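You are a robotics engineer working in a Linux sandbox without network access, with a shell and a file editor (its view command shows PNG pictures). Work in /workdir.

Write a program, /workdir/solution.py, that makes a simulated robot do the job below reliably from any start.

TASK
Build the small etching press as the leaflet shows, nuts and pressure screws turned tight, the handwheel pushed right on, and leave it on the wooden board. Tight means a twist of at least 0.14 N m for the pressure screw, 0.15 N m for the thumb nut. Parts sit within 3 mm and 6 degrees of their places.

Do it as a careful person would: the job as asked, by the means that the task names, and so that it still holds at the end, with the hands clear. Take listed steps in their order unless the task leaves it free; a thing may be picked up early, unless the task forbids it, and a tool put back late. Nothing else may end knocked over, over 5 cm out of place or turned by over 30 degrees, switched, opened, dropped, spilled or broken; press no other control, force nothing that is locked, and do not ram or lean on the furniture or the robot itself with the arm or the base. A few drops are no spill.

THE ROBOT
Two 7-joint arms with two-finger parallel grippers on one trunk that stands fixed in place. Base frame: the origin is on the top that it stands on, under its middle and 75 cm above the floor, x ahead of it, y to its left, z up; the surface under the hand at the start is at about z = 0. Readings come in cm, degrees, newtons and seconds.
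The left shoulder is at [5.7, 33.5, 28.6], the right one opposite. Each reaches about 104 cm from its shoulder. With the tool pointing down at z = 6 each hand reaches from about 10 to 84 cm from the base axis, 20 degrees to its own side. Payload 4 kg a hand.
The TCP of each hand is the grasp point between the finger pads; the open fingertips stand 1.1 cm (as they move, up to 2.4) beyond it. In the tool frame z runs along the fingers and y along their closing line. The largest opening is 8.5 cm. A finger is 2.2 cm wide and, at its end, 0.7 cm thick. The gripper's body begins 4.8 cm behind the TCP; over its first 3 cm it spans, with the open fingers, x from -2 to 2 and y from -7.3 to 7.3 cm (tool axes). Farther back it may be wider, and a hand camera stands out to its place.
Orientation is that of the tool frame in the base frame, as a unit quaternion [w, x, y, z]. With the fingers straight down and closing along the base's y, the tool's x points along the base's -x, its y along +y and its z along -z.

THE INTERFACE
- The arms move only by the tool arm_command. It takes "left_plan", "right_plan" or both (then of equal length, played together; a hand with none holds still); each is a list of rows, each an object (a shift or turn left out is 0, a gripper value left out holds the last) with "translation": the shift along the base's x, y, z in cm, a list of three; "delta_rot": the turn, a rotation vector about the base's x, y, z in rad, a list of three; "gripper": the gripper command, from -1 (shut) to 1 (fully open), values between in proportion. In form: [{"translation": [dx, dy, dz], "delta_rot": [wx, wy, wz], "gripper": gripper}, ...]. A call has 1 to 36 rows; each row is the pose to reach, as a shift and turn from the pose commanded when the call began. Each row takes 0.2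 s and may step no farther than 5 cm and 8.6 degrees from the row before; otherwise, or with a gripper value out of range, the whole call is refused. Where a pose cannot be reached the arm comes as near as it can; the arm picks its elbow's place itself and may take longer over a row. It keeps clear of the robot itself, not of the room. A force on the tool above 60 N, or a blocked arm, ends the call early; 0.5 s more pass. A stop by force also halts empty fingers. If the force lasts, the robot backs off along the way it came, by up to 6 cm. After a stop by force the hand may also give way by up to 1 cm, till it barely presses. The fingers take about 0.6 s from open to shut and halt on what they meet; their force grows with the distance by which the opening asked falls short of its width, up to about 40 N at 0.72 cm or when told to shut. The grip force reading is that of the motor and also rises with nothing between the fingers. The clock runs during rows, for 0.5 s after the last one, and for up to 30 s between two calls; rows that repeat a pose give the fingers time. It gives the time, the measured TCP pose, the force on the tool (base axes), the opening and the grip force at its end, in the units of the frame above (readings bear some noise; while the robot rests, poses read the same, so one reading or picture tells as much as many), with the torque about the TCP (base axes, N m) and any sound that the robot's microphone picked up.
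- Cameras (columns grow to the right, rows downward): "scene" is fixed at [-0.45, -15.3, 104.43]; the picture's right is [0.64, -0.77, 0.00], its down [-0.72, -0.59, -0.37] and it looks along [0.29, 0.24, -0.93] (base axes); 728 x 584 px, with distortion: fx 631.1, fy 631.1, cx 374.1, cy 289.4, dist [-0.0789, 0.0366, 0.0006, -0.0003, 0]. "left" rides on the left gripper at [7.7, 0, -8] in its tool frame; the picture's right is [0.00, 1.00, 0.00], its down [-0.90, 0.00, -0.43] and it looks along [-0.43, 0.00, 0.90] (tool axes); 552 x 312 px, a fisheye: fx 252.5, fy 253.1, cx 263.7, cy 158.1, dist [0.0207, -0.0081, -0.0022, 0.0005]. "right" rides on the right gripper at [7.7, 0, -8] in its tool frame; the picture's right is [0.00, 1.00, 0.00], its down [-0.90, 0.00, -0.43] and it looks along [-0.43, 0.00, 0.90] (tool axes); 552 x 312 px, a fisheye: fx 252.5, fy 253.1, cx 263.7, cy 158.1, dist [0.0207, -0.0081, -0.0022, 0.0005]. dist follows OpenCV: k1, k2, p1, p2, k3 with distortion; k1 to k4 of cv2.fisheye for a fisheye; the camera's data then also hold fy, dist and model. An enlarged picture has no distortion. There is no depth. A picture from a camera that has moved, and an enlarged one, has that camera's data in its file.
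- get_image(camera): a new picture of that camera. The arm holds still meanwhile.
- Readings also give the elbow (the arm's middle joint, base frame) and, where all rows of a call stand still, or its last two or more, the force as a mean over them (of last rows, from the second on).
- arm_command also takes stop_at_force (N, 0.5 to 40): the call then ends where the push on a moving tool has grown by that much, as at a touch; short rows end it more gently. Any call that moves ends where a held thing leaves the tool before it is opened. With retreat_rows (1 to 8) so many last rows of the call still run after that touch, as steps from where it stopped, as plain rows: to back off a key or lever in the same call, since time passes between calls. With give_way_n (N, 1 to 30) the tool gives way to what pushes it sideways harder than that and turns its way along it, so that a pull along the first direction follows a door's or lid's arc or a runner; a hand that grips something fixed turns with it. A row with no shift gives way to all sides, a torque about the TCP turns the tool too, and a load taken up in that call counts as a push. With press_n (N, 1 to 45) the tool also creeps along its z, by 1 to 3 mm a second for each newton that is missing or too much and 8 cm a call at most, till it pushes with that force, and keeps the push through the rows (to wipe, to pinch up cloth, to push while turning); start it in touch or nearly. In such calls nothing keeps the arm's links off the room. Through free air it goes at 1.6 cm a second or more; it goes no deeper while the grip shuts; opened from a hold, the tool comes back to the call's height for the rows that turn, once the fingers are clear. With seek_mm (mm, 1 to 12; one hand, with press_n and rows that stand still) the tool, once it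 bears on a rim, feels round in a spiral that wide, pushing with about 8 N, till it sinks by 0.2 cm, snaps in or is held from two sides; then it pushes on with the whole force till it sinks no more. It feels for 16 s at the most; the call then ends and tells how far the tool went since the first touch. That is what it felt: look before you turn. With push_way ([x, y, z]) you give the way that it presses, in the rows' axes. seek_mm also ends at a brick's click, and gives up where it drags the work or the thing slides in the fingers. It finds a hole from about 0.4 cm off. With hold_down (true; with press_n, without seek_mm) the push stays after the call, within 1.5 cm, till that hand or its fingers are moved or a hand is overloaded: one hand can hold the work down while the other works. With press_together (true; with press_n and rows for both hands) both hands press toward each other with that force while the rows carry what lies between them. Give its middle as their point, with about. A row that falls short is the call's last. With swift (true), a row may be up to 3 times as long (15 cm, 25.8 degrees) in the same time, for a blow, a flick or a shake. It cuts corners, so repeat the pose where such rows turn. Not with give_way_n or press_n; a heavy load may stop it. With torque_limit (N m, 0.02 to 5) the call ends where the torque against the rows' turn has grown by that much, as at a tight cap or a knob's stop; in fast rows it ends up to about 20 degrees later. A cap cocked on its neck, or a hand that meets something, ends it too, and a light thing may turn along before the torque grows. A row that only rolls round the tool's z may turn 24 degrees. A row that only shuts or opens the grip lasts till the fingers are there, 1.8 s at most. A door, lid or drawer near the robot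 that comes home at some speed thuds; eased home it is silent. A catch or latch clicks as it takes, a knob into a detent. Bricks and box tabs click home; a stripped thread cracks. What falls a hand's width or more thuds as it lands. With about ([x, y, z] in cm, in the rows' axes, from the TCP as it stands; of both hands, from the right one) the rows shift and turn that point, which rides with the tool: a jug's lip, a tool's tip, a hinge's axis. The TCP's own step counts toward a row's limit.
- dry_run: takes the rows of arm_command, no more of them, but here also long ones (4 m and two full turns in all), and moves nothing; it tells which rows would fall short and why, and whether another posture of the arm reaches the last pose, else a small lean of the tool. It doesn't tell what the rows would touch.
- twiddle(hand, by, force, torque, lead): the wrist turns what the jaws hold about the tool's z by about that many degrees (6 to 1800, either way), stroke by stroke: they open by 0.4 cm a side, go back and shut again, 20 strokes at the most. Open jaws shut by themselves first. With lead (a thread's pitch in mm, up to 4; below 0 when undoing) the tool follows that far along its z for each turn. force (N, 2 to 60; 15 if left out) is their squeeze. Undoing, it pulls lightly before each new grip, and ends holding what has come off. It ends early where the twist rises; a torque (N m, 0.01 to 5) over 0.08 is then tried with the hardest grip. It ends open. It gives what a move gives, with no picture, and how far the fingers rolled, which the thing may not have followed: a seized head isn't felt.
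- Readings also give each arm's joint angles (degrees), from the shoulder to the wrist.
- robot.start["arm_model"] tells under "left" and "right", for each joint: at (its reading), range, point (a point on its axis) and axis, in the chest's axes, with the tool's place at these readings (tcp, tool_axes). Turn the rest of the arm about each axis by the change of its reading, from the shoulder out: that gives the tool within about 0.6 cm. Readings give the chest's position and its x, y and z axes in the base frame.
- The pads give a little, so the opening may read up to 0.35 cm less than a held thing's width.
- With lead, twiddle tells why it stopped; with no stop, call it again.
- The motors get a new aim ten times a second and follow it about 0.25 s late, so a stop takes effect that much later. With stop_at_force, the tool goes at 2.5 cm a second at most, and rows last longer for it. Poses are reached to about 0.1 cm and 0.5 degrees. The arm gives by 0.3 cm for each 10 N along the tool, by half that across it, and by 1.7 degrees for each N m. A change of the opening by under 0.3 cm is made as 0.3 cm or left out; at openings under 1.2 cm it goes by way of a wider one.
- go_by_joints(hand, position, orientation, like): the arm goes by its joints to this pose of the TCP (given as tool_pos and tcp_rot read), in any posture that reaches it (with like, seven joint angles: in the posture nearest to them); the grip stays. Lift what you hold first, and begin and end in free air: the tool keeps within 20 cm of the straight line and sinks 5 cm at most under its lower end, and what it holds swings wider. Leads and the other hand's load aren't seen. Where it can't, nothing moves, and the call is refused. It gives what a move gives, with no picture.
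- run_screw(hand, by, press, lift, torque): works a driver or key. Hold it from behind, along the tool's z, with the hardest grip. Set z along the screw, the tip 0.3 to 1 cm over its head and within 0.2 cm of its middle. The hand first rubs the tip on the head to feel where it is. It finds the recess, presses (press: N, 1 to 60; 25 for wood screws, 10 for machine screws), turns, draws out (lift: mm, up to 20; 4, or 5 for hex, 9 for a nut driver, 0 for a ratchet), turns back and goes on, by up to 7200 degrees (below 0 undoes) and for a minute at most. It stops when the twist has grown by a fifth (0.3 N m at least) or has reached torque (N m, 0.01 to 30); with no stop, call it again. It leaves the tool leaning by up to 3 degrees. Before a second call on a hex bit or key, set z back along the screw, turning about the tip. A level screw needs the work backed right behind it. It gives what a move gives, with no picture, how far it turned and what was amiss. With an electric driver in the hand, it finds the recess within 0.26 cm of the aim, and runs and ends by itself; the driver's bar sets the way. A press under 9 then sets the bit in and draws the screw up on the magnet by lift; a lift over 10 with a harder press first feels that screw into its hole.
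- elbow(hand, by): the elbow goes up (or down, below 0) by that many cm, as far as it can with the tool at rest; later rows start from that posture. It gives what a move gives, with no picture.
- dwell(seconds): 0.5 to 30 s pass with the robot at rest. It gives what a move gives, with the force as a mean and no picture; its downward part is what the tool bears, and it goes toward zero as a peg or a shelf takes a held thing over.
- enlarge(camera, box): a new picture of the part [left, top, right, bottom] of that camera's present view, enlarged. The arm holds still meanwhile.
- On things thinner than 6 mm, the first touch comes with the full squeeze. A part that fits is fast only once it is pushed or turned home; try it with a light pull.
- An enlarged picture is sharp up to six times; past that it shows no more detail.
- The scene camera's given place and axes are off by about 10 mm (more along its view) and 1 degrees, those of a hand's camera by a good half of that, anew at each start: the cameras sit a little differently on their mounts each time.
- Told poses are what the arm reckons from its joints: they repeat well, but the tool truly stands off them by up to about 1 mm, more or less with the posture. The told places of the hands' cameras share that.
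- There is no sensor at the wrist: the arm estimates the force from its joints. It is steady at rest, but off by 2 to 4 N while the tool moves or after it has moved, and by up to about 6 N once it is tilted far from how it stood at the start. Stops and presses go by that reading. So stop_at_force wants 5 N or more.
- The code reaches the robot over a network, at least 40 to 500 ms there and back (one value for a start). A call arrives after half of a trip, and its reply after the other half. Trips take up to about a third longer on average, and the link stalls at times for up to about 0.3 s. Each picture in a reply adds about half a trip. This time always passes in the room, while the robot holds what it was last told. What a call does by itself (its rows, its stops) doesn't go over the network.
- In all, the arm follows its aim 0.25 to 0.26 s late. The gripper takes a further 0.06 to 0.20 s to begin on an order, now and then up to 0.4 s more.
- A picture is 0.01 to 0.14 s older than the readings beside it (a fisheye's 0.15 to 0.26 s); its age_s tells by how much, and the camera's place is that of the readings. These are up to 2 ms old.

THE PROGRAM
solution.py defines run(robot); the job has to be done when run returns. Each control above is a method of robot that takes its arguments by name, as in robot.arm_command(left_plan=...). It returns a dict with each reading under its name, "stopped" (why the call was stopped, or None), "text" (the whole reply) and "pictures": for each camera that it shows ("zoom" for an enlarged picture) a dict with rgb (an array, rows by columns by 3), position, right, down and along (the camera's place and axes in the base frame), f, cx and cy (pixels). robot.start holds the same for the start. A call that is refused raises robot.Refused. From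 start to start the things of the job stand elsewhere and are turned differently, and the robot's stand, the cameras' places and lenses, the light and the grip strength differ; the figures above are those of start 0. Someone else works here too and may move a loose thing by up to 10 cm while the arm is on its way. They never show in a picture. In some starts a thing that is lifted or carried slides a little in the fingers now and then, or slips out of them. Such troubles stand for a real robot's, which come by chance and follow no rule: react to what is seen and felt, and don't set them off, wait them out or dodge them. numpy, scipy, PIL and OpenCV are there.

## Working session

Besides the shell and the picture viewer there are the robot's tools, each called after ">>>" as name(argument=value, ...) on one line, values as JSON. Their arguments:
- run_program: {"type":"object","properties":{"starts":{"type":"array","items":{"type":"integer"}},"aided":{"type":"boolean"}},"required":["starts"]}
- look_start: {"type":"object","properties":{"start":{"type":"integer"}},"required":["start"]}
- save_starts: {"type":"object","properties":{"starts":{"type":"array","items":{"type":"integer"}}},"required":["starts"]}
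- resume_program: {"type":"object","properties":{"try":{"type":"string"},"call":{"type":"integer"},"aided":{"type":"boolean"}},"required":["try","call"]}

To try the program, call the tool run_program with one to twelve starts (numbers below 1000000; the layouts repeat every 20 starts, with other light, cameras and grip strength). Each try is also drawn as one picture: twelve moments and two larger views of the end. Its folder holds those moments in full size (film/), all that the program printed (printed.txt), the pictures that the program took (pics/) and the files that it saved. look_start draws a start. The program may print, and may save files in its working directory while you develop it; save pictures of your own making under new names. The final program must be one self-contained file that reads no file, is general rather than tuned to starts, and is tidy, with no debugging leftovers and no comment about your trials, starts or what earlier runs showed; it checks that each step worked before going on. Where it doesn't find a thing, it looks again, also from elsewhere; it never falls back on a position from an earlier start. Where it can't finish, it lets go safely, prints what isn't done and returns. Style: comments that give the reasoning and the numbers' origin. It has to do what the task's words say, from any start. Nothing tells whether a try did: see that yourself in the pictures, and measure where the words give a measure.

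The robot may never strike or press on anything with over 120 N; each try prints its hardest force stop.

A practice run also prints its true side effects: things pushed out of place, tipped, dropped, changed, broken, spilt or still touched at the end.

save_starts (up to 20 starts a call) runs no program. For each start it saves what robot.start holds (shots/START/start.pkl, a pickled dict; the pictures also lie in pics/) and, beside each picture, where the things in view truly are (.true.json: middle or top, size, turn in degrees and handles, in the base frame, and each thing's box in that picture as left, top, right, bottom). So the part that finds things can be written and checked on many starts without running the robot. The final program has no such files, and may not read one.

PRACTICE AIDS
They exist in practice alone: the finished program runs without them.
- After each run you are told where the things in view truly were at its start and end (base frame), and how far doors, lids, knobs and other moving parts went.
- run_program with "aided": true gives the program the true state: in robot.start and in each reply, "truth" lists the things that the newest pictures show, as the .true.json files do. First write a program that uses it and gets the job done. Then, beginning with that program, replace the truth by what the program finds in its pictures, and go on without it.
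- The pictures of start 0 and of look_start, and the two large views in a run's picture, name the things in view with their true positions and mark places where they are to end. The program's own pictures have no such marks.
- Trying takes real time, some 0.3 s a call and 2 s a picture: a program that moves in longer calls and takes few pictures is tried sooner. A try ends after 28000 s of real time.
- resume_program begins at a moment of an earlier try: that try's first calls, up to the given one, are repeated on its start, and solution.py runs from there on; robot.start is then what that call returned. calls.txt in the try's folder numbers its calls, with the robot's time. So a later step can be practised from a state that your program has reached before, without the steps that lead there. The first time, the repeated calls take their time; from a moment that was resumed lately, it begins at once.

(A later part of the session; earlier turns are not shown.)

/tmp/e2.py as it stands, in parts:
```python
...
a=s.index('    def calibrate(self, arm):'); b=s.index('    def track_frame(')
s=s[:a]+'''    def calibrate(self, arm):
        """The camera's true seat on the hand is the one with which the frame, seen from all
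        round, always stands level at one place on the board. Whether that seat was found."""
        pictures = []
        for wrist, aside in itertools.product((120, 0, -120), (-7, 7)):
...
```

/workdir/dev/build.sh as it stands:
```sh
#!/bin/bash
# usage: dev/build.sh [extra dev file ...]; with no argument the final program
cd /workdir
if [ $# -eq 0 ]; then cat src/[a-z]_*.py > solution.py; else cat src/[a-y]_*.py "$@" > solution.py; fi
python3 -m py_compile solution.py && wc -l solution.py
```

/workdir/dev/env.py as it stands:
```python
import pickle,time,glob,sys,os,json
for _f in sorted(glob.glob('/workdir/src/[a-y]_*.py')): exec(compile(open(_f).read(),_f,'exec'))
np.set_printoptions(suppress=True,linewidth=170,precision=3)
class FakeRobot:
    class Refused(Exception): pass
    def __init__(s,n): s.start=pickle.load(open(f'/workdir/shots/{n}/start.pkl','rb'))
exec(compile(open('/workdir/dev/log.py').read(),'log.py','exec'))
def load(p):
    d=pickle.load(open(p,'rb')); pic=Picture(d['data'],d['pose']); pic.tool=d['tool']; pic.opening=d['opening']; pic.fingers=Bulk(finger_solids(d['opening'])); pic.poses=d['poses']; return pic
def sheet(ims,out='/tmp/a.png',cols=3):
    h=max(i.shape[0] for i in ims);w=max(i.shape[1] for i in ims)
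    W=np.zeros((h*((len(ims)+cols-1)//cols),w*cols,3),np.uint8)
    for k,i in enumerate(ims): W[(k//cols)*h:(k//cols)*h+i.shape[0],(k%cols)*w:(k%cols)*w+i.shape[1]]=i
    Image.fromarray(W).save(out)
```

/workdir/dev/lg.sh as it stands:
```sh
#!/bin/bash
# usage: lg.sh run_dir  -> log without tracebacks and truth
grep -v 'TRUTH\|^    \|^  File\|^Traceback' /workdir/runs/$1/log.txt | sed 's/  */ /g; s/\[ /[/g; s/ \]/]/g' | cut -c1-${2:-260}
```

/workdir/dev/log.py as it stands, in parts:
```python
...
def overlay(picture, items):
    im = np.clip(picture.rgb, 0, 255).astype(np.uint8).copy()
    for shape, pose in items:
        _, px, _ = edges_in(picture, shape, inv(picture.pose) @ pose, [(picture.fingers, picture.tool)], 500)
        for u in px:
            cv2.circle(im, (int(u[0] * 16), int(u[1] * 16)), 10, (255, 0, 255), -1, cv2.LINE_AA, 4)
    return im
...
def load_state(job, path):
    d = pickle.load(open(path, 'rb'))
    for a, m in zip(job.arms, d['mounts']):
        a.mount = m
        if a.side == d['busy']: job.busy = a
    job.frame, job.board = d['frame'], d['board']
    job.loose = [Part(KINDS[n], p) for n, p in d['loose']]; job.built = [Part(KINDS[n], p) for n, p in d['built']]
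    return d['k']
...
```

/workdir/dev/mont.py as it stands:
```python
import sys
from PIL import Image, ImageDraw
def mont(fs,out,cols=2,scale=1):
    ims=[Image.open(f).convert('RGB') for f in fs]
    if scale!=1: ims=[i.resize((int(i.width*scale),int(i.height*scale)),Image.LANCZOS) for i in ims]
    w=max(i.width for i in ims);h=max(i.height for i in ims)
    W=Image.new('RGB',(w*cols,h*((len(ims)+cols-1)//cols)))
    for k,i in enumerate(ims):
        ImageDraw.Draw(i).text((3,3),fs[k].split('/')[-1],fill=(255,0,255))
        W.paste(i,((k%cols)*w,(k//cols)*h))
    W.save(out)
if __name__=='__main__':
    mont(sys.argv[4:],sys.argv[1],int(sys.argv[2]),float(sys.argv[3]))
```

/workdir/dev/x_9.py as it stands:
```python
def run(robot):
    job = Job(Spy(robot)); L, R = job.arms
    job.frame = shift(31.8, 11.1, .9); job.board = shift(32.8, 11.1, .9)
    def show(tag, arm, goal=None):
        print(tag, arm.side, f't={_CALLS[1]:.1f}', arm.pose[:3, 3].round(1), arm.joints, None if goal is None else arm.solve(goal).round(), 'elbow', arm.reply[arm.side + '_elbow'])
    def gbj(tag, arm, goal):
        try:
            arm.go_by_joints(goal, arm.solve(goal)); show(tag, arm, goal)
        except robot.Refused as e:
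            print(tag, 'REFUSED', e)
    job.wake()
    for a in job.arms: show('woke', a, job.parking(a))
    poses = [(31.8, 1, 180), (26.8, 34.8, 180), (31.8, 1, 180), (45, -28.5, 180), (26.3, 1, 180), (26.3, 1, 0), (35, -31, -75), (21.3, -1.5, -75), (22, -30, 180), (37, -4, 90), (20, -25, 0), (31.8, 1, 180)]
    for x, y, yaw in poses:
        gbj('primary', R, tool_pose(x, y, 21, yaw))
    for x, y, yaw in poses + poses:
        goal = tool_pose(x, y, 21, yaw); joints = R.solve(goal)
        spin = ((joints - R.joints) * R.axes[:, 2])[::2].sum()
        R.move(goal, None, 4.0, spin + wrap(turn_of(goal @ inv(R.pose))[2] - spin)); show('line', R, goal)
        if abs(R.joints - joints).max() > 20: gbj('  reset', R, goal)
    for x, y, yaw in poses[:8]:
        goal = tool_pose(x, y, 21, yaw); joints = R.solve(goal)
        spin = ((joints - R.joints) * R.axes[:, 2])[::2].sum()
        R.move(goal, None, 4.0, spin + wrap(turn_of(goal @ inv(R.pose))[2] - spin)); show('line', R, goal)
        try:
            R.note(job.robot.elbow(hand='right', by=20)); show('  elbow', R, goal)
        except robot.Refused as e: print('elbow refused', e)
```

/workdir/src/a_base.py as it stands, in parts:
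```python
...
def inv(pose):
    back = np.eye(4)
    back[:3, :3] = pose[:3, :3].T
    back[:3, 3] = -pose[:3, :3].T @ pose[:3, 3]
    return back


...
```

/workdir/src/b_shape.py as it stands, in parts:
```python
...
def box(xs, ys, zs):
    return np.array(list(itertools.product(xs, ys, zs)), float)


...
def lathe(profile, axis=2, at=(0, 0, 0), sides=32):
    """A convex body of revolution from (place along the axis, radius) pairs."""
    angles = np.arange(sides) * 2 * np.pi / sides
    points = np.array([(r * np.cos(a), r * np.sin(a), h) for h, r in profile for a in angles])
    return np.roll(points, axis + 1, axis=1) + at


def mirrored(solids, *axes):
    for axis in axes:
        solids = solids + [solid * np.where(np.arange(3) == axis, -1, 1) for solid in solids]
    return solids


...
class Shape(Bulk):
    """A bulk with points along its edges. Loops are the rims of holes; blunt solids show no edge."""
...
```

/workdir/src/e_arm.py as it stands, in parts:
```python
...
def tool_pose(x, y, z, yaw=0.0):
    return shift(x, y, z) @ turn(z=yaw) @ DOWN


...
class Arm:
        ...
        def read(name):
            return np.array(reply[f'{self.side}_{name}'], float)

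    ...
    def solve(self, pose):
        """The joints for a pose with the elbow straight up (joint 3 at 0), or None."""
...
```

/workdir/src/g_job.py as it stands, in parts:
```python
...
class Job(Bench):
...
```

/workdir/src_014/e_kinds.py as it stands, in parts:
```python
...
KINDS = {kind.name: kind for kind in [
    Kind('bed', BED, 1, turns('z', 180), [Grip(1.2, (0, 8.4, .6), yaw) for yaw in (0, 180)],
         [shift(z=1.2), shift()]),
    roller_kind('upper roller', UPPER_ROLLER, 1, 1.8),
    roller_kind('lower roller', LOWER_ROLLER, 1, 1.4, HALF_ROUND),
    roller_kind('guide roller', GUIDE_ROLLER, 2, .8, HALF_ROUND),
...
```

>>> run_program(starts=[0])

```text
start 0: the program crashed; ended at 24 s after 5 calls; force stops 0; side effects: none; picture: runs/017_start0/film.png
truly, at the start (base frame, cm): small press frame middle [31.8, 11.1, 5.8], turned -90.0 degrees; wooden board top [32.8, 11.1, 0.0], turned -90.0 degrees; bearing block middle [22.8, 25.6, 1.7], turned -90.0 degrees; bearing block middle [22.8, -3.4, 1.7], turned 90.0 degrees; guide roller middle [26.8, 40.1, 2.4], turned -90.0 degrees; bearing block middle [29.8, 25.6, 1.7], turned -90.0 degrees; bearing block middle [29.8, -3.4, 1.7], turned 90.0 degrees; guide roller middle [26.8, 45.1, 2.4], turned -90.0 degrees; lower roller middle [26.8, 33.1, 3.0], turned -90.0 degrees; upper roller middle [27.6, -10.9, 3.4], turned -90.0 degrees; press bed middle [41.3, 34.6, 3.2], turned -90.0 degrees; handwheel middle [23.8, -20.9, 4.9], turned -90.0 degrees; press bridge middle [45.0, -7.3, 2.0], turned -90.0 degrees; press bridge middle [45.0, -18.5, 2.0], turned -90.0 degrees; pressure screw middle [31.8, -17.9, 3.3], turned -90.0 degrees; thumb nut middle [37.9, -2.5,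 1.6], turned 1.0 degrees
truly, at the end (base frame, cm): small press frame middle [31.8, 11.1, 5.8], turned -90.0 degrees; wooden board top [32.8, 11.1, 0.0], turned -90.0 degrees; bearing block middle [22.8, 25.6, 1.7], turned -90.0 degrees; bearing block middle [22.8, -3.4, 1.7], turned 90.0 degrees; guide roller middle [26.8, 40.1, 2.4], turned -90.0 degrees; bearing block middle [29.8, 25.6, 1.7], turned -90.0 degrees; bearing block middle [29.8, -3.4, 1.7], turned 90.0 degrees; guide roller middle [26.8, 45.1, 2.4], turned -90.0 degrees; lower roller middle [26.8, 33.1, 3.0], turned -90.0 degrees; upper roller middle [27.6, -10.9, 3.4], turned -90.0 degrees; press bed middle [41.3, 34.6, 3.2], turned -90.0 degrees; handwheel middle [23.8, -20.9, 4.9], turned -90.0 degrees; press bridge middle [45.0, -7.3, 2.0], turned -90.0 degrees; press bridge middle [45.0, -18.5, 2.0], turned -90.0 degrees; pressure screw middle [31.8, -17.9, 3.3], turned -90.0 degrees; thumb nut middle [37.9, -2.5, 1.6], turned 1.0 degrees
woke left t=18.4 [19.7 62.4 32. ] [-60.9   2.5   4.5 101.7  -0.2  75.7   1.1] [-65.   3.   0. 101.   0.  76.   1.] elbow [6.39, 34.91, 70.6]
woke right t=18.4 [ 20.  -62.5  32. ] [-55.6   2.7  10.  101.4  -0.6  75.9   1.6] [-65.   3.   0. 101.  -0.  76.   1.] elbow [6.69, -35.01, 70.61]
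primary right t=24.0 [31.8  1.  21. ] [ 51.5  21.8  -1.9  98.2   1.   60.3 -54. ] [ 53.  22.   0.  98.  -0.  60. -53.] elbow [16.2, -21.1, 67.61]
Traceback (most recent call last):
  File "solution.py", line 1498, in run
    gbj('primary', R, tool_pose(x, y, 21, yaw))
    ~~~^^^^^^^^^^^^^^^^^^^^^^^^^^^^^^^^^^^^^^^^
  File "solution.py", line 1491, in gbj
    arm.go_by_joints(goal, arm.solve(goal)); show(tag, arm, goal)
    ~~~~~~~~~~~~~~~~^^^^^^^^^^^^^^^^^^^^^^^
  File "solution.py", line 574, in go_by_joints
    orientation=list(quaternion), like=list(joints)))
                                       ~~~~^^^^^^^^
TypeError: 'NoneType' object is not iterable
```

```bash
cd /workdir && sed -i 's/(26.8, 34.8, 180)/(26.8, 30, 180)/' dev/x_9.py && python3 - <<'EOF'
exec(open('/workdir/dev/env.py').read())
job=Job(FakeRobot(0)); R=job.arms[1]
for x,y,yaw in [(31.8, 1, 180), (26.8, 30, 180), (31.8, 1, 180), (45, -28.5, 180), (26.3, 1, 180), (26.3, 1, 0), (35, -31, -75), (21.3, -1.5, -75), (22, -30, 180), (37, -4, 90), (20, -25, 0), (31.8, 1, 180)]:
    j=R.solve(tool_pose(x,y,21,yaw)); print(x,y,yaw,None if j is None else j.round())
EOF
```

```text
31.8 1 180 [ 53.  22.   0.  98.  -0.  60. -53.]
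26.8 30 180 [ 72.  56.   0.  34.  -0.  90. -72.]
31.8 1 180 [ 53.  22.   0.  98.  -0.  60. -53.]
45 -28.5 180 [  6.  18.   0. 105.  -0.  58.  -6.]
26.3 1 180 [ 59.  18.   0. 104.  -0.  58. -59.]
26.3 1 0 [ 59.  18.   0. 104.  -0.  58. 121.]
35 -31 -75 [  4.   5.   0. 121.  -0.  54. 101.]
21.3 -1.5 -75 [ 64.  12.   0. 112.  -0.  56.  41.]
22 -30 180 [ 10. -13.   0. 137.  -0.  56. -10.]
37 -4 90 [  43.   21.    0.   99.   -0.   60. -133.]
20 -25 0 [ 29. -14.   0. 138.  -0.  56. 151.]
31.8 1 180 [ 53.  22.   0.  98.  -0.  60. -53.]
```

```bash
cd /workdir && dev/build.sh dev/log.py dev/x_9.py
```

```text
1510 solution.py
```

>>> run_program(starts=[0], aided=true)

```text
start 0: the program ran to its end; ended at 224 s after 66 calls; force stops 0; side effects: none; picture: runs/018_start0/film.png
truly, at the start (base frame, cm): small press frame middle [31.8, 11.1, 5.8], turned -90.0 degrees; wooden board top [32.8, 11.1, 0.0], turned -90.0 degrees; bearing block middle [22.8, 25.6, 1.7], turned -90.0 degrees; bearing block middle [22.8, -3.4, 1.7], turned 90.0 degrees; guide roller middle [26.8, 40.1, 2.4], turned -90.0 degrees; bearing block middle [29.8, 25.6, 1.7], turned -90.0 degrees; bearing block middle [29.8, -3.4, 1.7], turned 90.0 degrees; guide roller middle [26.8, 45.1, 2.4], turned -90.0 degrees; lower roller middle [26.8, 33.1, 3.0], turned -90.0 degrees; upper roller middle [27.6, -10.9, 3.4], turned -90.0 degrees; press bed middle [41.3, 34.6, 3.2], turned -90.0 degrees; handwheel middle [23.8, -20.9, 4.9], turned -90.0 degrees; press bridge middle [45.0, -7.3, 2.0], turned -90.0 degrees; press bridge middle [45.0, -18.5, 2.0], turned -90.0 degrees; pressure screw middle [31.8, -17.9, 3.3], turned -90.0 degrees; thumb nut middle [37.9, -2.5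, 1.6], turned 1.0 degrees
truly, at the end (base frame, cm): small press frame middle [31.8, 11.1, 5.8], turned -90.0 degrees; wooden board top [32.8, 11.1, 0.0], turned -90.0 degrees; bearing block middle [22.8, 25.6, 1.7], turned -90.0 degrees; bearing block middle [22.8, -3.4, 1.7], turned 90.0 degrees; guide roller middle [26.8, 40.1, 2.4], turned -90.0 degrees; bearing block middle [29.8, 25.6, 1.7], turned -90.0 degrees; bearing block middle [29.8, -3.4, 1.7], turned 90.0 degrees; guide roller middle [26.8, 45.1, 2.4], turned -90.0 degrees; lower roller middle [26.8, 33.1, 3.0], turned -90.0 degrees; upper roller middle [27.6, -10.9, 3.4], turned -90.0 degrees; press bed middle [41.3, 34.6, 3.2], turned -90.0 degrees; handwheel middle [23.8, -20.9, 4.9], turned -90.0 degrees; press bridge middle [45.0, -7.3, 2.0], turned -90.0 degrees; press bridge middle [45.0, -18.5, 2.0], turned -90.0 degrees; pressure screw middle [31.8, -17.9, 3.3], turned -90.0 degrees; thumb nut middle [37.9, -2.5, 1.6], turned 1.0 degrees
8.5, 69.5]
line right t=193.7 [31.8  1.  21. ] [ 50.5  21.6  -2.5  98.5   0.6  59.8 -53.3] [ 53.  22.   0.  98.  -0.  60. -53.] elbow [16.29, -21.4, 67.7]
line right t=194.7 [31.8  1.  21. ] [ 50.9  21.7  -2.5  98.4   1.2  59.9 -53.4] [ 53.  22.   0.  98.  -0.  60. -53.] elbow [16.19, -21.29, 67.69]
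  elbow right t=195.5 [31.8  1.  21. ] [ 50.9  21.7  -2.5  98.4   1.1  59.9 -53.4] [ 53.  22.   0.  98.  -0.  60. -53.] elbow [16.19, -21.29, 67.69]
line right t=198.3 [26.8 30.1 21. ] [ 71.2  56.3  -1.9  33.6   1.7  90.1 -72.5] [ 72.  56.   0.  34.  -0.  90. -72.] elbow [17.81, 0.0, 51.9]
  elbow right t=199.1 [26.8 30.  21. ] [ 71.2  56.4  -1.9  33.7   1.7  90.1 -72.4] [ 72.  56.   0.  34.  -0.  90. -72.] elbow [17.81, 0.0, 51.9]
line right t=201.7 [31.8  0.9 21. ] [ 50.6  21.5  -2.7  98.6   1.2  59.8 -53.3] [ 53.  22.   0.  98.  -0.  60. -53.] elbow [16.21, -21.4, 67.69]
  elbow right t=202.5 [31.8  1.  21. ] [ 50.6  21.6  -2.7  98.5   1.2  59.9 -53.4] [ 53.  22.   0.  98.  -0.  60. -53.] elbow [16.21, -21.4, 67.69]
line right t=205.1 [ 45.  -28.5  21. ] [ 11.5  17.4   6.8 105.   -2.7  57.8  -3.5] [  6.  18.   0. 105.  -0.  58.  -6.] elbow [18.51, -30.99, 68.71]
  elbow right t=206.0 [ 45.  -28.5  21. ] [ 11.5  17.4   6.9 105.   -2.7  57.8  -3.6] [  6.  18.   0. 105.  -0.  58.  -6.] elbow [18.51, -30.99, 68.71]
line right t=208.5 [26.3  1.1 21. ] [ 53.5  18.5  -7.3 103.4   2.8  58.6 -62.1] [ 59.  18.   0. 104.  -0.  58. -59.] elbow [14.29, -22.59, 68.49]
  elbow right t=209.4 [26.3  1.  21. ] [ 53.4  18.5  -7.3 103.5   2.8  58.5 -61.9] [ 59.  18.   0. 104.  -0.  58. -59.] elbow [14.31, -22.7, 68.49]
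line right t=214.8 [26.3  1.  21. ] [ 25.3  24.8 -46.6 102.8  20.3  61.1 101. ] [ 59.  18.   0. 104.  -0.  58. 121.] elbow [21.89, -26.31, 66.98]
  elbow right t=216.8 [26.3  1.  21. ] [ 51.7  18.4  -9.4 103.7   3.3  58.2 117.8] [ 59.  18.   0. 104.  -0.  58. 121.] elbow [14.59, -23.02, 68.51]
line right t=219.7 [ 35. -31.  21.] [ 18.5   4.7  15.8 121.5  -1.4  53.9 103.1] [  4.   5.   0. 121.  -0.  54. 101.] elbow [9.6, -32.39, 70.5]
  elbow right t=220.6 [ 35. -31.  21.] [ 18.5   4.7  15.8 121.5  -1.3  53.9 103. ] [  4.   5.   0. 121.  -0.  54. 101.] elbow [9.6, -32.39, 70.5]
line right t=223.3 [21.3 -1.5 21. ] [ 58.3  12.5  -6.8 111.9   1.9  55.4  38.9] [ 64.  12.   0. 112.  -0.  56.  41.] elbow [11.2, -25.6, 69.71]
  elbow right t=224.1 [21.3 -1.5 21. ] [ 58.2  12.5  -6.8 112.    1.9  55.3  39. ] [ 64.  12.   0. 112.  -0.  56.  41.] elbow [11.2, -25.6, 69.71]
```

```bash
cd /workdir && sed 's/  */ /g' runs/018_start0/printed.txt | cut -c1-170 | head -60; cat runs/018_start0/log.txt
```

```text
woke left t=18.4 [19.7 62.5 32. ] [-60.9 2.6 4.5 101.5 -0.1 75.9 1.1] [-65. 3. 0. 101. 0. 76. 1.] elbow [6.49, 35.01, 70.6]
woke right t=18.4 [ 19.9 -62.5 32. ] [-55.1 2.7 10.3 101.5 -0.3 75.8 1.2] [-65. 3. 0. 101. -0. 76. 1.] elbow [6.69, -35.01, 70.61]
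primary right t=23.9 [31.8 1. 21. ] [ 51.7 21.6 -1.2 98.5 0.4 59.8 -53.2] [ 53. 22. 0. 98. -0. 60. -53.] elbow [16.0, -21.2, 67.71]
primary right t=27.5 [26.8 30. 21. ] [ 71.5 56. -0.6 34.4 0.4 89.5 -72. ] [ 72. 56. 0. 34. -0. 90. -72.] elbow [17.6, -0.09, 52.09]
primary right t=31.1 [31.8 1. 21. ] [ 51.4 21.5 -1.5 98.6 0.5 59.7 -53.3] [ 53. 22. 0. 98. -0. 60. -53.] elbow [15.98, -21.31, 67.71]
primary right t=34.2 [ 45. -28.5 21. ] [ 6.8 17.5 0.8 104.6 -0.5 57.8 -6.1] [ 6. 18. 0. 105. -0. 58. -6.] elbow [18.71, -31.99, 68.7]
primary right t=37.6 [26.2 1. 21. ] [ 58.5 17.9 -0.6 104.3 0.1 57.8 -59.3] [ 59. 18. 0. 104. -0. 58. -59.] elbow [13.21, -22.29, 68.59]
primary right t=47.4 [26.3 1. 21. ] [ 56.2 18. -3.7 104.2 1.4 57.7 119.6] [ 59. 18. 0. 104. -0. 58. 121.] elbow [13.69, -22.51, 68.61]
primary right t=50.5 [ 35. -31. 21.] [ 6.9 4.8 3.5 121.4 -0.4 53.6 101.7] [ 4. 5. 0. 121. -0. 54. 101.] elbow [9.62, -33.1, 70.52]
primary right t=54.3 [21.3 -1.5 21. ] [ 60.1 12.6 -4.7 111.8 1.4 55.6 39.5] [ 64. 12. 0. 112. -0. 56. 41.] elbow [11.01, -25.39, 69.71]
primary right t=57.6 [ 22. -30. 21.] [ 9.7 -13.5 -0.1 137.4 -0.2 56.1 -9.7] [ 10. -13. 0. 137. -0. 56. -10.] elbow [-3.59, -35.2, 69.48]
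primary right t=64.5 [37. -4. 21.] [ 43.3 21.3 0.6 98.9 -0.4 59.9 -132.4] [ 43. 21. 0. 99. -0. 60. -133.] elbow [17.5, -22.89, 67.81]
primary right t=79.4 [ 20. -25. 21.] [ 32.2 -13.9 2. 137.7 0.7 56. 149.2] [ 29. -14. 0. 138. -0. 56. 151.] elbow [-2.18, -38.8, 69.41]
primary right t=90.3 [31.8 1. 20.9] [ 53.5 21.6 1. 98.5 -0.3 60. -52.2] [ 53. 22. 0. 98. -0. 60. -53.] elbow [15.7, -20.9, 67.7]
line right t=91.3 [31.8 1. 21.1] [ 53.5 21.6 1.1 98.3 -0.3 60.2 -52.6] [ 53. 22. 0. 98. -0. 60. -53.] elbow [15.71, -20.8, 67.72]
line right t=93.8 [26.8 30. 21. ] [ 71.7 55.6 0.6 35.2 -0.6 88.9 -71.5] [ 72. 56. 0. 34. -0. 90. -72.] elbow [17.41, -0.21, 52.3]
line right t=96.4 [31.8 0.9 21. ] [ 52.8 21.6 0.2 98.4 0. 60.1 -52.4] [ 53. 22. 0. 98. -0. 60. -53.] elbow [15.79, -20.99, 67.69]
line right t=99.0 [ 45.1 -28.5 21. ] [ 13.8 17.5 9.5 104.8 -3.4 57.9 -3. ] [ 6. 18. 0. 105. -0. 58. -6.] elbow [18.52, -30.51, 68.7]
line right t=101.5 [26.2 1.1 21. ] [ 55.4 18.2 -5.1 103.8 1.9 58.2 -61.2] [ 59. 18. 0. 104. -0. 58. -59.] elbow [13.93, -22.59, 68.61]
line right t=106.9 [26.4 1. 21. ] [ 26.4 24.3 -44.9 103.1 19.6 60.6 101.4] [ 59. 18. 0. 104. -0. 58. 121.] elbow [21.5, -26.1, 67.09]
 reset right t=109.5 [26.3 1. 21. ] [ 56.9 18. -2.9 104.1 1.3 58. 120. ] [ 59. 18. 0. 104. -0. 58. 121.] elbow [13.5, -22.4, 68.6]
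line right t=112.2 [ 35. -31.1 21. ] [ 23.8 4.7 22.1 121.8 -2.5 53.8 104.7] [ 4. 5. 0. 121. -0. 54. 101.] elbow [9.6, -32.09, 70.48]
 reset right t=114.2 [ 35. -31. 21.] [ 3.3 5. -0.2 121.2 -0.2 53.8 101.6] [ 4. 5. 0. 121. -0. 54. 101.] elbow [9.7, -33.3, 70.51]
line right t=116.7 [21.3 -1.4 21. ] [ 43.3 14.3 -25.3 111.1 7.4 56.2 33. ] [ 64. 12. 0. 112. -0. 56. 41.] elbow [13.8, -26.51, 69.41]
 reset right t=118.5 [21.3 -1.5 21. ] [ 61.7 12.6 -2.6 111.7 0.8 55.8 40.3] [ 64. 12. 0. 112. -0. 56. 41.] elbow [10.79, -25.19, 69.7]
line right t=122.0 [ 22. -30. 21.] [ 36.3 -15.3 19.9 138.1 6.1 56.3 -20.5] [ 10. -13. 0. 137. -0. 56. -10.] elbow [-2.49, -39.9, 69.18]
 reset right t=124.0 [ 22. -30. 21.] [ 12. -13.7 1.4 137.6 0.4 56. -10.8] [ 10. -13. 0. 137. -0. 56. -10.] elbow [-3.59, -35.6, 69.49]
line right t=127.3 [37.1 -4. 20.9] [ 36. 22. -9.3 98.5 3.8 60. -136.8] [ 43. 21. 0. 99. -0. 60. -133.] elbow [19.01, -24.2, 67.61]
line right t=134.8 [ 20. -25. 21.] [ 7.6 -14.3 -16.6 137.1 -4.7 56.5 158.8] [ 29. -14. 0. 138. -0. 56. 151.] elbow [-4.41, -34.91, 69.32]
 reset right t=136.7 [ 20. -25. 20.9] [ 29.8 -13.7 0.3 137.7 0.3 56. 150.1] [ 29. -14. 0. 138. -0. 56. 151.] elbow [-2.41, -38.39, 69.5]
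line right t=142.0 [31.8 1. 21.1] [ 50.4 21.6 -3.1 98.3 1.3 60. -53.7] [ 53. 22. 0. 98. -0. 60. -53.] elbow [16.3, -21.41, 67.7]
line right t=143.0 [31.8 1. 21. ] [ 50.5 21.7 -3. 98.5 1.3 59.8 -54.1] [ 53. 22. 0. 98. -0. 60. -53.] elbow [16.3, -21.41, 67.7]
line right t=145.4 [26.8 30. 21. ] [ 71. 56.1 -2.4 34.3 2. 89.6 -72.5] [ 72. 56. 0. 34. -0. 90. -72.] elbow [17.9, -0.19, 52.11]
line right t=147.8 [31.8 1. 21.1] [ 50.4 21.7 -3.1 98.3 1.4 60.2 -54. ] [ 53. 22. 0. 98. -0. 60. -53.] elbow [16.31, -21.41, 67.71]
line right t=150.4 [ 45. -28.5 21. ] [ 11.3 17.5 6.4 104.8 -2.3 57.8 -3.9] [ 6. 18. 0. 105. -0. 58. -6.] elbow [18.61, -30.99, 68.7]
line right t=152.9 [26.3 1.1 21. ] [ 53.1 18.4 -7.8 103.7 3. 58.2 -62. ] [ 59. 18. 0. 104. -0. 58. -59.] elbow [14.39, -22.8, 68.49]
line right t=158.3 [26.3 1. 20.9] [ 24.9 25. -47.3 103. 20.9 61. 100. ] [ 59. 18. 0. 104. -0. 58. 121.] elbow [22.09, -26.41, 66.9]
 reset right t=161.0 [26.3 1. 21. ] [ 56.4 18.1 -3.4 103.9 1.4 58.2 119.9] [ 59. 18. 0. 104. -0. 58. 121.] elbow [13.72, -22.41, 68.61]
line right t=163.7 [ 35. -31. 21.] [ 23.7 4.6 21.6 121.9 -2. 53.7 103.7] [ 4. 5. 0. 121. -0. 54. 101.] elbow [9.49, -32.11, 70.5]
 reset right t=165.6 [ 35. -31. 21.] [ 8.2 4.8 4.9 121.4 -0.4 53.7 102.1] [ 4. 5. 0. 121. -0. 54. 101.] elbow [9.69, -33.01, 70.52]
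line right t=168.4 [21.2 -1.4 21. ] [ 43.5 14.2 -25. 111.2 7.1 56. 33.3] [ 64. 12. 0. 112. -0. 56. 41.] elbow [13.7, -26.5, 69.4]
 reset right t=170.1 [21.3 -1.5 21. ] [ 59.7 12.5 -4.9 111.9 1.2 55.6 39.9] [ 64. 12. 0. 112. -0. 56. 41.] elbow [10.99, -25.39, 69.71]
line right t=173.7 [ 21.9 -30. 21. ] [ 35.9 -15.2 19.3 138.1 6. 56.4 -20.8] [ 10. -13. 0. 137. -0. 56. -10.] elbow [-2.42, -39.8, 69.2]
 reset right t=175.7 [ 22. -30. 21.] [ 10.4 -13.5 0.1 137.5 0.1 56. -10.5] [ 10. -13. 0. 137. -0. 56. -10.] elbow [-3.5, -35.3, 69.5]
line right t=178.9 [37. -3.9 21. ] [ 36.9 21.7 -8.6 98.7 4. 59.8 -136.5] [ 43. 21. 0. 99. -0. 60. -133.] elbow [18.68, -24.09, 67.68]
line right t=186.5 [ 20. -25. 21.] [ 7.9 -14.5 -15.6 137.4 -4.9 56.3 159.4] [ 29. -14. 0. 138. -0. 56. 151.] elbow [-4.49, -35.01, 69.29]
 reset right t=188.3 [ 20. -25. 21.] [ 30.1 -13.7 1. 137.5 0.1 56.3 150.8] [ 29. -14. 0. 138. -0. 56. 151.] elbow [-2.31, -38.5, 69.5]
line right t=193.7 [31.8 1. 21. ] [ 50.5 21.6 -2.5 98.5 0.6 59.8 -53.3] [ 53. 22. 0. 98. -0. 60. -53.] elbow [16.29, -21.4, 67.7]
line right t=194.7 [31.8 1. 21. ] [ 50.9 21.7 -2.5 98.4 1.2 59.9 -53.4] [ 53. 22. 0. 98. -0. 60. -53.] elbow [16.19, -21.29, 67.69]
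 elbow right t=195.5 [31.8 1. 21. ] [ 50.9 21.7 -2.5 98.4 1.1 59.9 -53.4] [ 53. 22. 0. 98. -0. 60. -53.] elbow [16.19, -21.29, 67.69]
line right t=198.3 [26.8 30.1 21. ] [ 71.2 56.3 -1.9 33.6 1.7 90.1 -72.5] [ 72. 56. 0. 34. -0. 90. -72.] elbow [17.81, 0.0, 51.9]
 elbow right t=199.1 [26.8 30. 21. ] [ 71.2 56.4 -1.9 33.7 1.7 90.1 -72.4] [ 72. 56. 0. 34. -0. 90. -72.] elbow [17.81, 0.0, 51.9]
line right t=201.7 [31.8 0.9 21. ] [ 50.6 21.5 -2.7 98.6 1.2 59.8 -53.3] [ 53. 22. 0. 98. -0. 60. -53.] elbow [16.21, -21.4, 67.69]
 elbow right t=202.5 [31.8 1. 21. ] [ 50.6 21.6 -2.7 98.5 1.2 59.9 -53.4] [ 53. 22. 0. 98. -0. 60. -53.] elbow [16.21, -21.4, 67.69]
line right t=205.1 [ 45. -28.5 21. ] [ 11.5 17.4 6.8 105. -2.7 57.8 -3.5] [ 6. 18. 0. 105. -0. 58. -6.] elbow [18.51, -30.99, 68.71]
 elbow right t=206.0 [ 45. -28.5 21. ] [ 11.5 17.4 6.9 105. -2.7 57.8 -3.6] [ 6. 18. 0. 105. -0. 58. -6.] elbow [18.51, -30.99, 68.71]
line right t=208.5 [26.3 1.1 21. ] [ 53.5 18.5 -7.3 103.4 2.8 58.6 -62.1] [ 59. 18. 0. 104. -0. 58. -59.] elbow [14.29, -22.59, 68.49]
 elbow right t=209.4 [26.3 1. 21. ] [ 53.4 18.5 -7.3 103.5 2.8 58.5 -61.9] [ 59. 18. 0. 104. -0. 58. -59.] elbow [14.31, -22.7, 68.49]
line right t=214.8 [26.3 1. 21. ] [ 25.3 24.8 -46.6 102.8 20.3 61.1 101. ] [ 59. 18. 0. 104. -0. 58. 121.] elbow [21.89, -26.31, 66.98]
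 elbow right t=216.8 [26.3 1. 21. ] [ 51.7 18.4 -9.4 103.7 3.3 58.2 117.8] [ 59. 18. 0. 104. -0. 58. 121.] elbow [14.59, -23.02, 68.51]
   <52 elbow> right hand out of reach, approached as far as the arm can: row 1
   <54 elbow> right hand out of reach, approached as far as the arm can: row 1
   <56 elbow> right hand out of reach, approached as far as the arm can: row 1
   <58 elbow> right hand out of reach, approached as far as the arm can: row 1
   <60 elbow> right hand out of reach, approached as far as the arm can: row 1
   <62 elbow> right hand out of reach, approached as far as the arm can: row 1
   <64 elbow> right hand out of reach, approached as far as the arm can: row 1
   <66 elbow> right hand out of reach, approached as far as the arm can: row 1
```

```bash
cd /workdir && dev/lg.sh 016_start39 200 | grep -v joints | sed -n '/STATE 7/,$p' | head -50; python3 dev/mont.py /tmp/a.png 2 1 runs/016_start39/v036_gone.jpg runs/016_start40/v024_take.jpg
```

```text
STATE 7 after call 256
[256|424s] plan bearing block 1.679 right [29.781 -8.412 4.295] [-0.08 0.02 -89.43] 1.300
[260|431s] take [29.762 -8.384 1.728] [0.21 180. -0.18] -> v030_take
[264|438s] shut right [29.79 -8.33 4.3] [0.13 -0.25 -90.32] F [1.8 -1.4 1.] M [0.12, 0.46, 0.06] w 1.630 27.700
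 <266 arm_command> stopped in row 3 (right hand): the held thing left the tool; the commanded pose is now the measured one
[266|440s] SLIPPED right [29.8 -8.38 14.91] [0.25 -0.25 -90.32] F [-1.1 -0.6 1.7] M [-0.08, -0.01, 0.05] w 0.000 22.500
[267|440s] slip -> v031_slip
[268|442s] NOT DONE
[279|464s] survey bed 0
[279|464s] survey upper roller 0
[279|464s] survey lower roller 0
[279|464s] survey guide roller 0
[279|464s] survey handwheel 0 [23.813 -25.794 4.895] [0.04 -0.05 -0.3]
[279|464s] survey bridge 0 [45.005 -12.347 1.998] [-0.03 -0.02 0.1] [45.039 -23.483 1.997] [0.01 -0.12 -0.11]
[279|464s] survey pressure screw 0 [31.822 -22.816 0.897] [0.02 0.01 0.53] [31.798 -28.829 0.896] [-0. 0.02 0.17]
[279|464s] survey bearing block 0 [22.86 -8.231 1.7] [-0.42 -179.95 0.02] [31.915 -8.58 1.699] [3.91 179.93 -0.08]
[279|464s] survey thumb nut 0 [40.008 -26.145 0.899] [-0.03 0.04 -0.19] [40.002 -9.424 0.9] [-0.02 0. -0.64] [40.028 -20.522 0.898] [0.05 0.05 -0.3] [40.014 -15.025 0.899] [-0.02 -0.02 7.1]
[279|464s] survey -> v032_survey
[279|464s] survey -> v033_survey
[279|464s] survey -> v034_survey
[279|464s] survey -> v035_survey
[279|464s] plan bearing block 1.684 right [31.914 -8.577 4.293] [-0.02 -0.07 -92.49] 1.300
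[282|476s] gone -> v036_gone
[293|498s] survey bed 0
[293|498s] survey upper roller 0
[293|498s] survey lower roller 0
[293|498s] survey guide roller 0
[293|498s] survey handwheel 0 [23.781 -25.811 4.898] [0.03 -0.14 -0.37]
[293|498s] survey bridge 0 [45.024 -12.318 1.996] [-0.01 -0.04 0.23] [45.018 -23.507 1.993] [0. -0.15 -0.12]
[293|498s] survey pressure screw 0 [31.794 -22.831 0.897] [0.02 0.01 0.39] [31.766 -28.849 0.896] [0.02 0.02 28.26]
[293|498s] survey bearing block 0 [22.83 -8.239 1.699] [-0.44 -179.95 0.02] [31.92 -8.543 1.7] [4.12 179.94 -0.09]
[293|498s] survey thumb nut 0 [39.982 -26.167 0.899] [-0.03 0.04 -0.09] [40.02 -9.389 0.9] [-0.02 0. -0.71] [40.005 -20.539 0.898] [0.05 0.04 0.05] [40.026 -14.989 0.9] [-0.01 -0. 20.66]
[293|498s] survey -> v037_survey
[293|498s] survey -> v038_survey
[293|498s] survey -> v039_survey
[293|498s] survey -> v040_survey
[293|498s] plan bearing block 1.684 right [31.92 -8.54 4.293] [-0.03 -0.06 -92.62] 1.300
[296|510s] gone -> v041_gone
[307|531s] survey bed 0
[307|531s] survey upper roller 0
[307|531s] survey lower roller 0
[307|531s] survey guide roller 0
[307|531s] survey handwheel 0 [23.819 -25.839 4.896] [0.01 -0.05 -0.37]
[307|531s] survey bridge 0 [45.02 -12.381 1.998] [-0.03 -0.02 0.16] [45.054 -23.563 1.997] [0. -0.12 -0.26]
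[307|531s] survey pressure screw 0 [31.844 -22.872 0.897] [0.02 -0. 0.28] [31.809 -28.888 0.896] [-0. 0.01 0.42]
[307|531s] survey bearing block 0 [22.789 -8.454 1.7] [0.26 -180. 0.12] [31.919 -8.569 1.698] [-3.61 -179.96 0.08]
[307|531s] survey thumb nut 0 [40.025 -26.219 0.898] [-0.03 0.04 0.03] [40.055 -20.595 0.898] [0.05 0.04 0.01] [40.018 -9.443 0.9] [-0.01 -0. -0.42] [40.017 -15.045 0.901] [-0. -0. 20.93]
[307|531s] survey -> v042_survey
[307|531s] survey -> v043_survey
[307|531s] survey -> v044_survey
```

View /tmp/a.png

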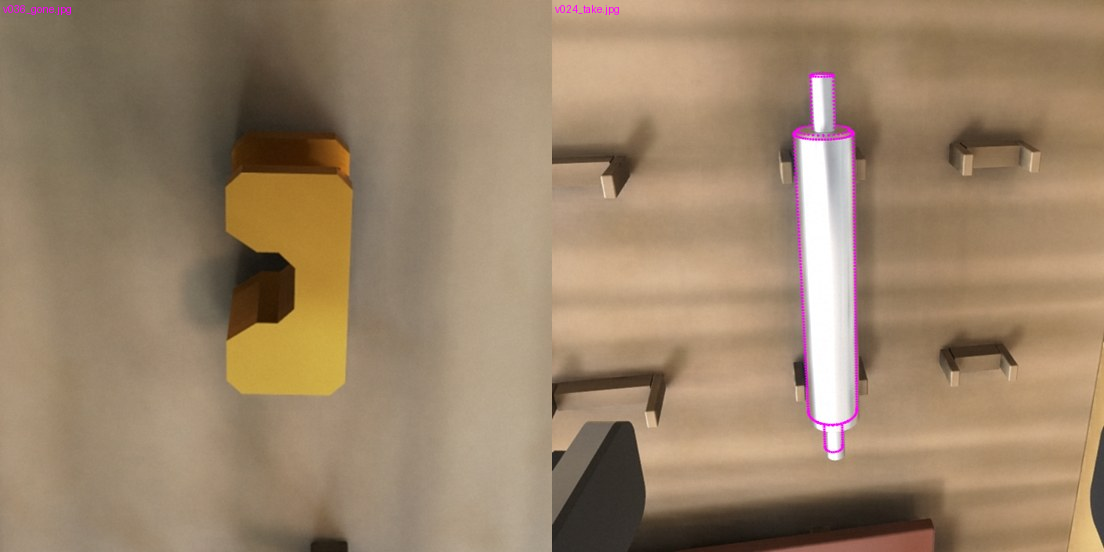

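```bash
cd /workdir && python3 - <<'EOF'
exec(open('/workdir/dev/env.py').read())
ims=[load(f'runs/016_start39/v0{k}_survey.pkl').rgb for k in (32,33,34,35)]
print([i.shape for i in ims]); sheet(ims,'/tmp/a.png',2)
EOF
ls runs/016_start36/ | tr '\n' ' '
```

```text
[(552, 552, 3), (552, 552, 3), (552, 552, 3), (552, 552, 3)]
calls.txt film film.png log.txt pics printed.txt solution.py state0.pkl state1.pkl state10.pkl state11.pkl state12.pkl state13.pkl state14.pkl state15.pkl state16.pkl state17.pkl state18.pkl state2.pkl state3.pkl state4.pkl state5.pkl state6.pkl state7.pkl state8.pkl state9.pkl v001_board.jpg v001_board.pkl v002_survey.jpg v002_survey.pkl v003_survey.jpg v003_survey.pkl v004_survey.jpg v004_survey.pkl v005_survey.jpg v005_survey.pkl v006_take.jpg v006_take.pkl v007_held.jpg v007_held.pkl v008_measure.jpg v008_measure.pkl v009_take.jpg v009_take.pkl v010_held.jpg v010_held.pkl v011_measure.jpg v011_measure.pkl v012_take.jpg v012_take.pkl v013_held.jpg v013_held.pkl v014_measure.jpg v014_measure.pkl v015_take.jpg v015_take.pkl v016_held.jpg v016_held.pkl v017_measure.jpg v017_measure.pkl v018_take.jpg v018_take.pkl v019_held.jpg v019_held.pkl v020_measure.jpg v020_measure.pkl v021_take.jpg v021_take.pkl v022_held.jpg v022_held.pkl v023_measure.jpg v023_measure.pkl v024_take.jpg v024_take.pkl v025_held.jpg v025_held.pkl v026_measure.jpg v026_measure.pkl v027_take.jpg v027_take.pkl v028_held.jpg v028_held.pkl v029_measure.jpg v029_measure.pkl v030_take.jpg v030_take.pkl v031_held.jpg v031_held.pkl v032_measure.jpg v032_measure.pkl v033_measure.jpg v033_measure.pkl v034_take.jpg v034_take.pkl v035_held.jpg v035_held.pkl v036_held.jpg v036_held.pkl v037_measure.jpg v037_measure.pkl v038_take.jpg v038_take.pkl v039_held.jpg v039_held.pkl v040_measure.jpg v040_measure.pkl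 v041_take.jpg v041_take.pkl v042_held.jpg v042_held.pkl v043_measure.jpg v043_measure.pkl v044_measure.jpg v044_measure.pkl v045_measure.jpg v045_measure.pkl v046_measure.jpg v046_measure.pkl v047_measure.jpg v047_measure.pkl v048_measure.jpg v048_measure.pkl v049_measure.jpg v049_measure.pkl v050_measure.jpg v050_measure.pkl v051_measure.jpg v051_measure.pkl v052_measure.jpg v052_measure.pkl v053_take.jpg v053_take.pkl v054_held.jpg v054_held.pkl v055_measure.jpg v055_measure.pkl v056_measure.jpg v056_measure.pkl v057_measure.jpg v057_measure.pkl v058_measure.jpg v058_measure.pkl v059_measure.jpg v059_measure.pkl v060_take.jpg v060_take.pkl v061_held.jpg v061_held.pkl v062_measure.jpg v062_measure.pkl v063_measure.jpg v063_measure.pkl v064_measure.jpg v064_measure.pkl v065_measure.jpg v065_measure.pkl v066_measure.jpg v066_measure.pkl v067_take.jpg v067_take.pkl v068_held.jpg v068_held.pkl v069_measure.jpg v069_measure.pkl v070_measure.jpg v070_measure.pkl v071_measure.jpg v071_measure.pkl v072_measure.jpg v072_measure.pkl v073_measure.jpg v073_measure.pkl v074_measure.jpg v074_measure.pkl v075_measure.jpg v075_measure.pkl v076_measure.jpg v076_measure.pkl v077_measure.jpg v077_measure.pkl v078_measure.jpg v078_measure.pkl v079_take.jpg v079_take.pkl v080_held.jpg v080_held.pkl v081_bridge.jpg v081_bridge.pkl v082_measure.jpg v082_measure.pkl v083_measure.jpg v083_measure.pkl v084_measure.jpg v084_measure.pkl v085_measure.jpg v085_measure.pkl v086_measure.jpg v086_measure.pkl v087_measure.jpg v087_measure.pkl v088_measure.jpg v088_measure.pkl v089_measure.jpg v089_measure.pkl v090_measure.jpg v090_measure.pkl v091_measure.jpg v091_measure.pkl v092_take.jpg v092_take.pkl v093_held.jpg v093_held.pkl v094_bridge.jpg v094_bridge.pkl v095_measure.jpg v095_measure.pkl v096_measure.jpg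 v096_measure.pkl v097_measure.jpg v097_measure.pkl v098_measure.jpg v098_measure.pkl v099_measure.jpg v099_measure.pkl v100_measure.jpg v100_measure.pkl v101_hex.jpg v101_hex.pkl v102_take.jpg v102_take.pkl v103_held.jpg v103_held.pkl v104_measure.jpg v104_measure.pkl v105_measure.jpg v105_measure.pkl v106_measure.jpg v106_measure.pkl v107_measure.jpg v107_measure.pkl 
```

View /tmp/a.png

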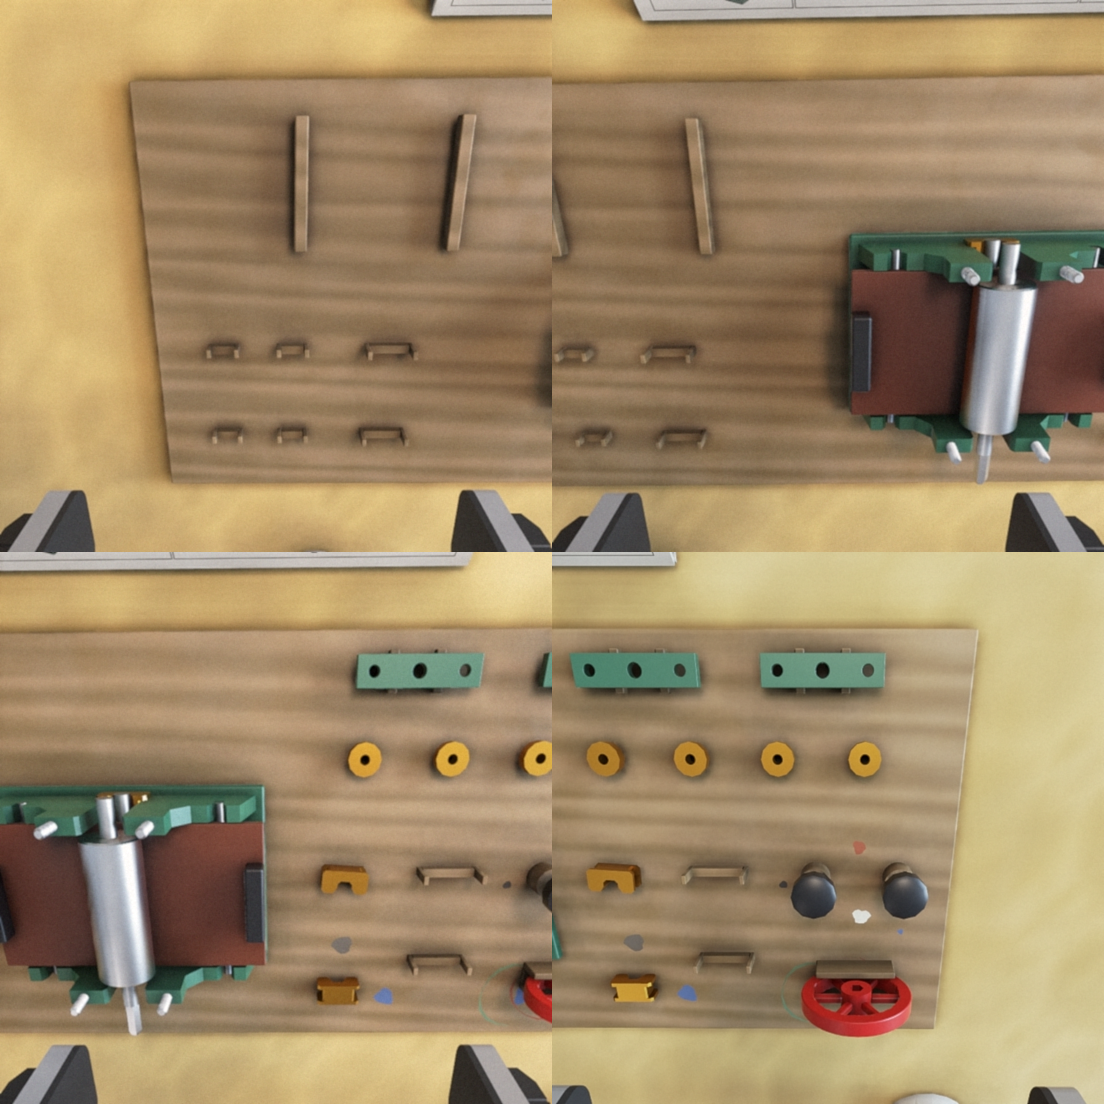

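```bash
cd /workdir && cat > /tmp/h.py <<'EOF'
exec(open('/workdir/dev/env.py').read())
def cradle(r):
    return mirrored([box((3.0, 3.5), (0, r + .4), (0, .7)), box((3.0, 3.5), (r + .08, r + .4), (0, .7 + .6*r))], 0, 1)
H = {'bed': mirrored([box((-4.6, 4.6), (5.0, 5.8), (0, 1.2))], 1), 'upper roller': cradle(1.8), 'lower roller': cradle(1.4), 'guide roller': cradle(.8),
 'bridge': mirrored([box((-1.3, 1.3), (1.15, 1.65), (0, 1.1))], 1), 'pressure screw': [lathe([(0, .85), (2, .85)], sides=12)],
 'handwheel': mirrored([box((.7, 1.3), (-2.8, 2.8), (0, 1.5))], 0)}
job = Job(FakeRobot(0)); load_state(job, 'runs/016_start39/state0.pkl')
items = [(Shape('brown', H[p.kind.name]), p.pose @ inv(p.kind.rests[0])) for p in job.loose if p.kind.name in H]
ims = [overlay(load(f'runs/016_start39/v0{k}_survey.pkl'), items) for k in (32, 35)]
for v, n in ((79, 'pressure screw'), (102, 'handwheel')):
    pic = load(f'runs/016_start36/v{v:03d}_take.pkl'); ims.append(overlay(pic, [(Shape('brown', H[n]), pic.poses[0] @ inv(KINDS[n].rests[0]))]))
sheet(ims, '/tmp/a.png', 2)
EOF
python3 /tmp/h.py
```

```text
(no output)
```

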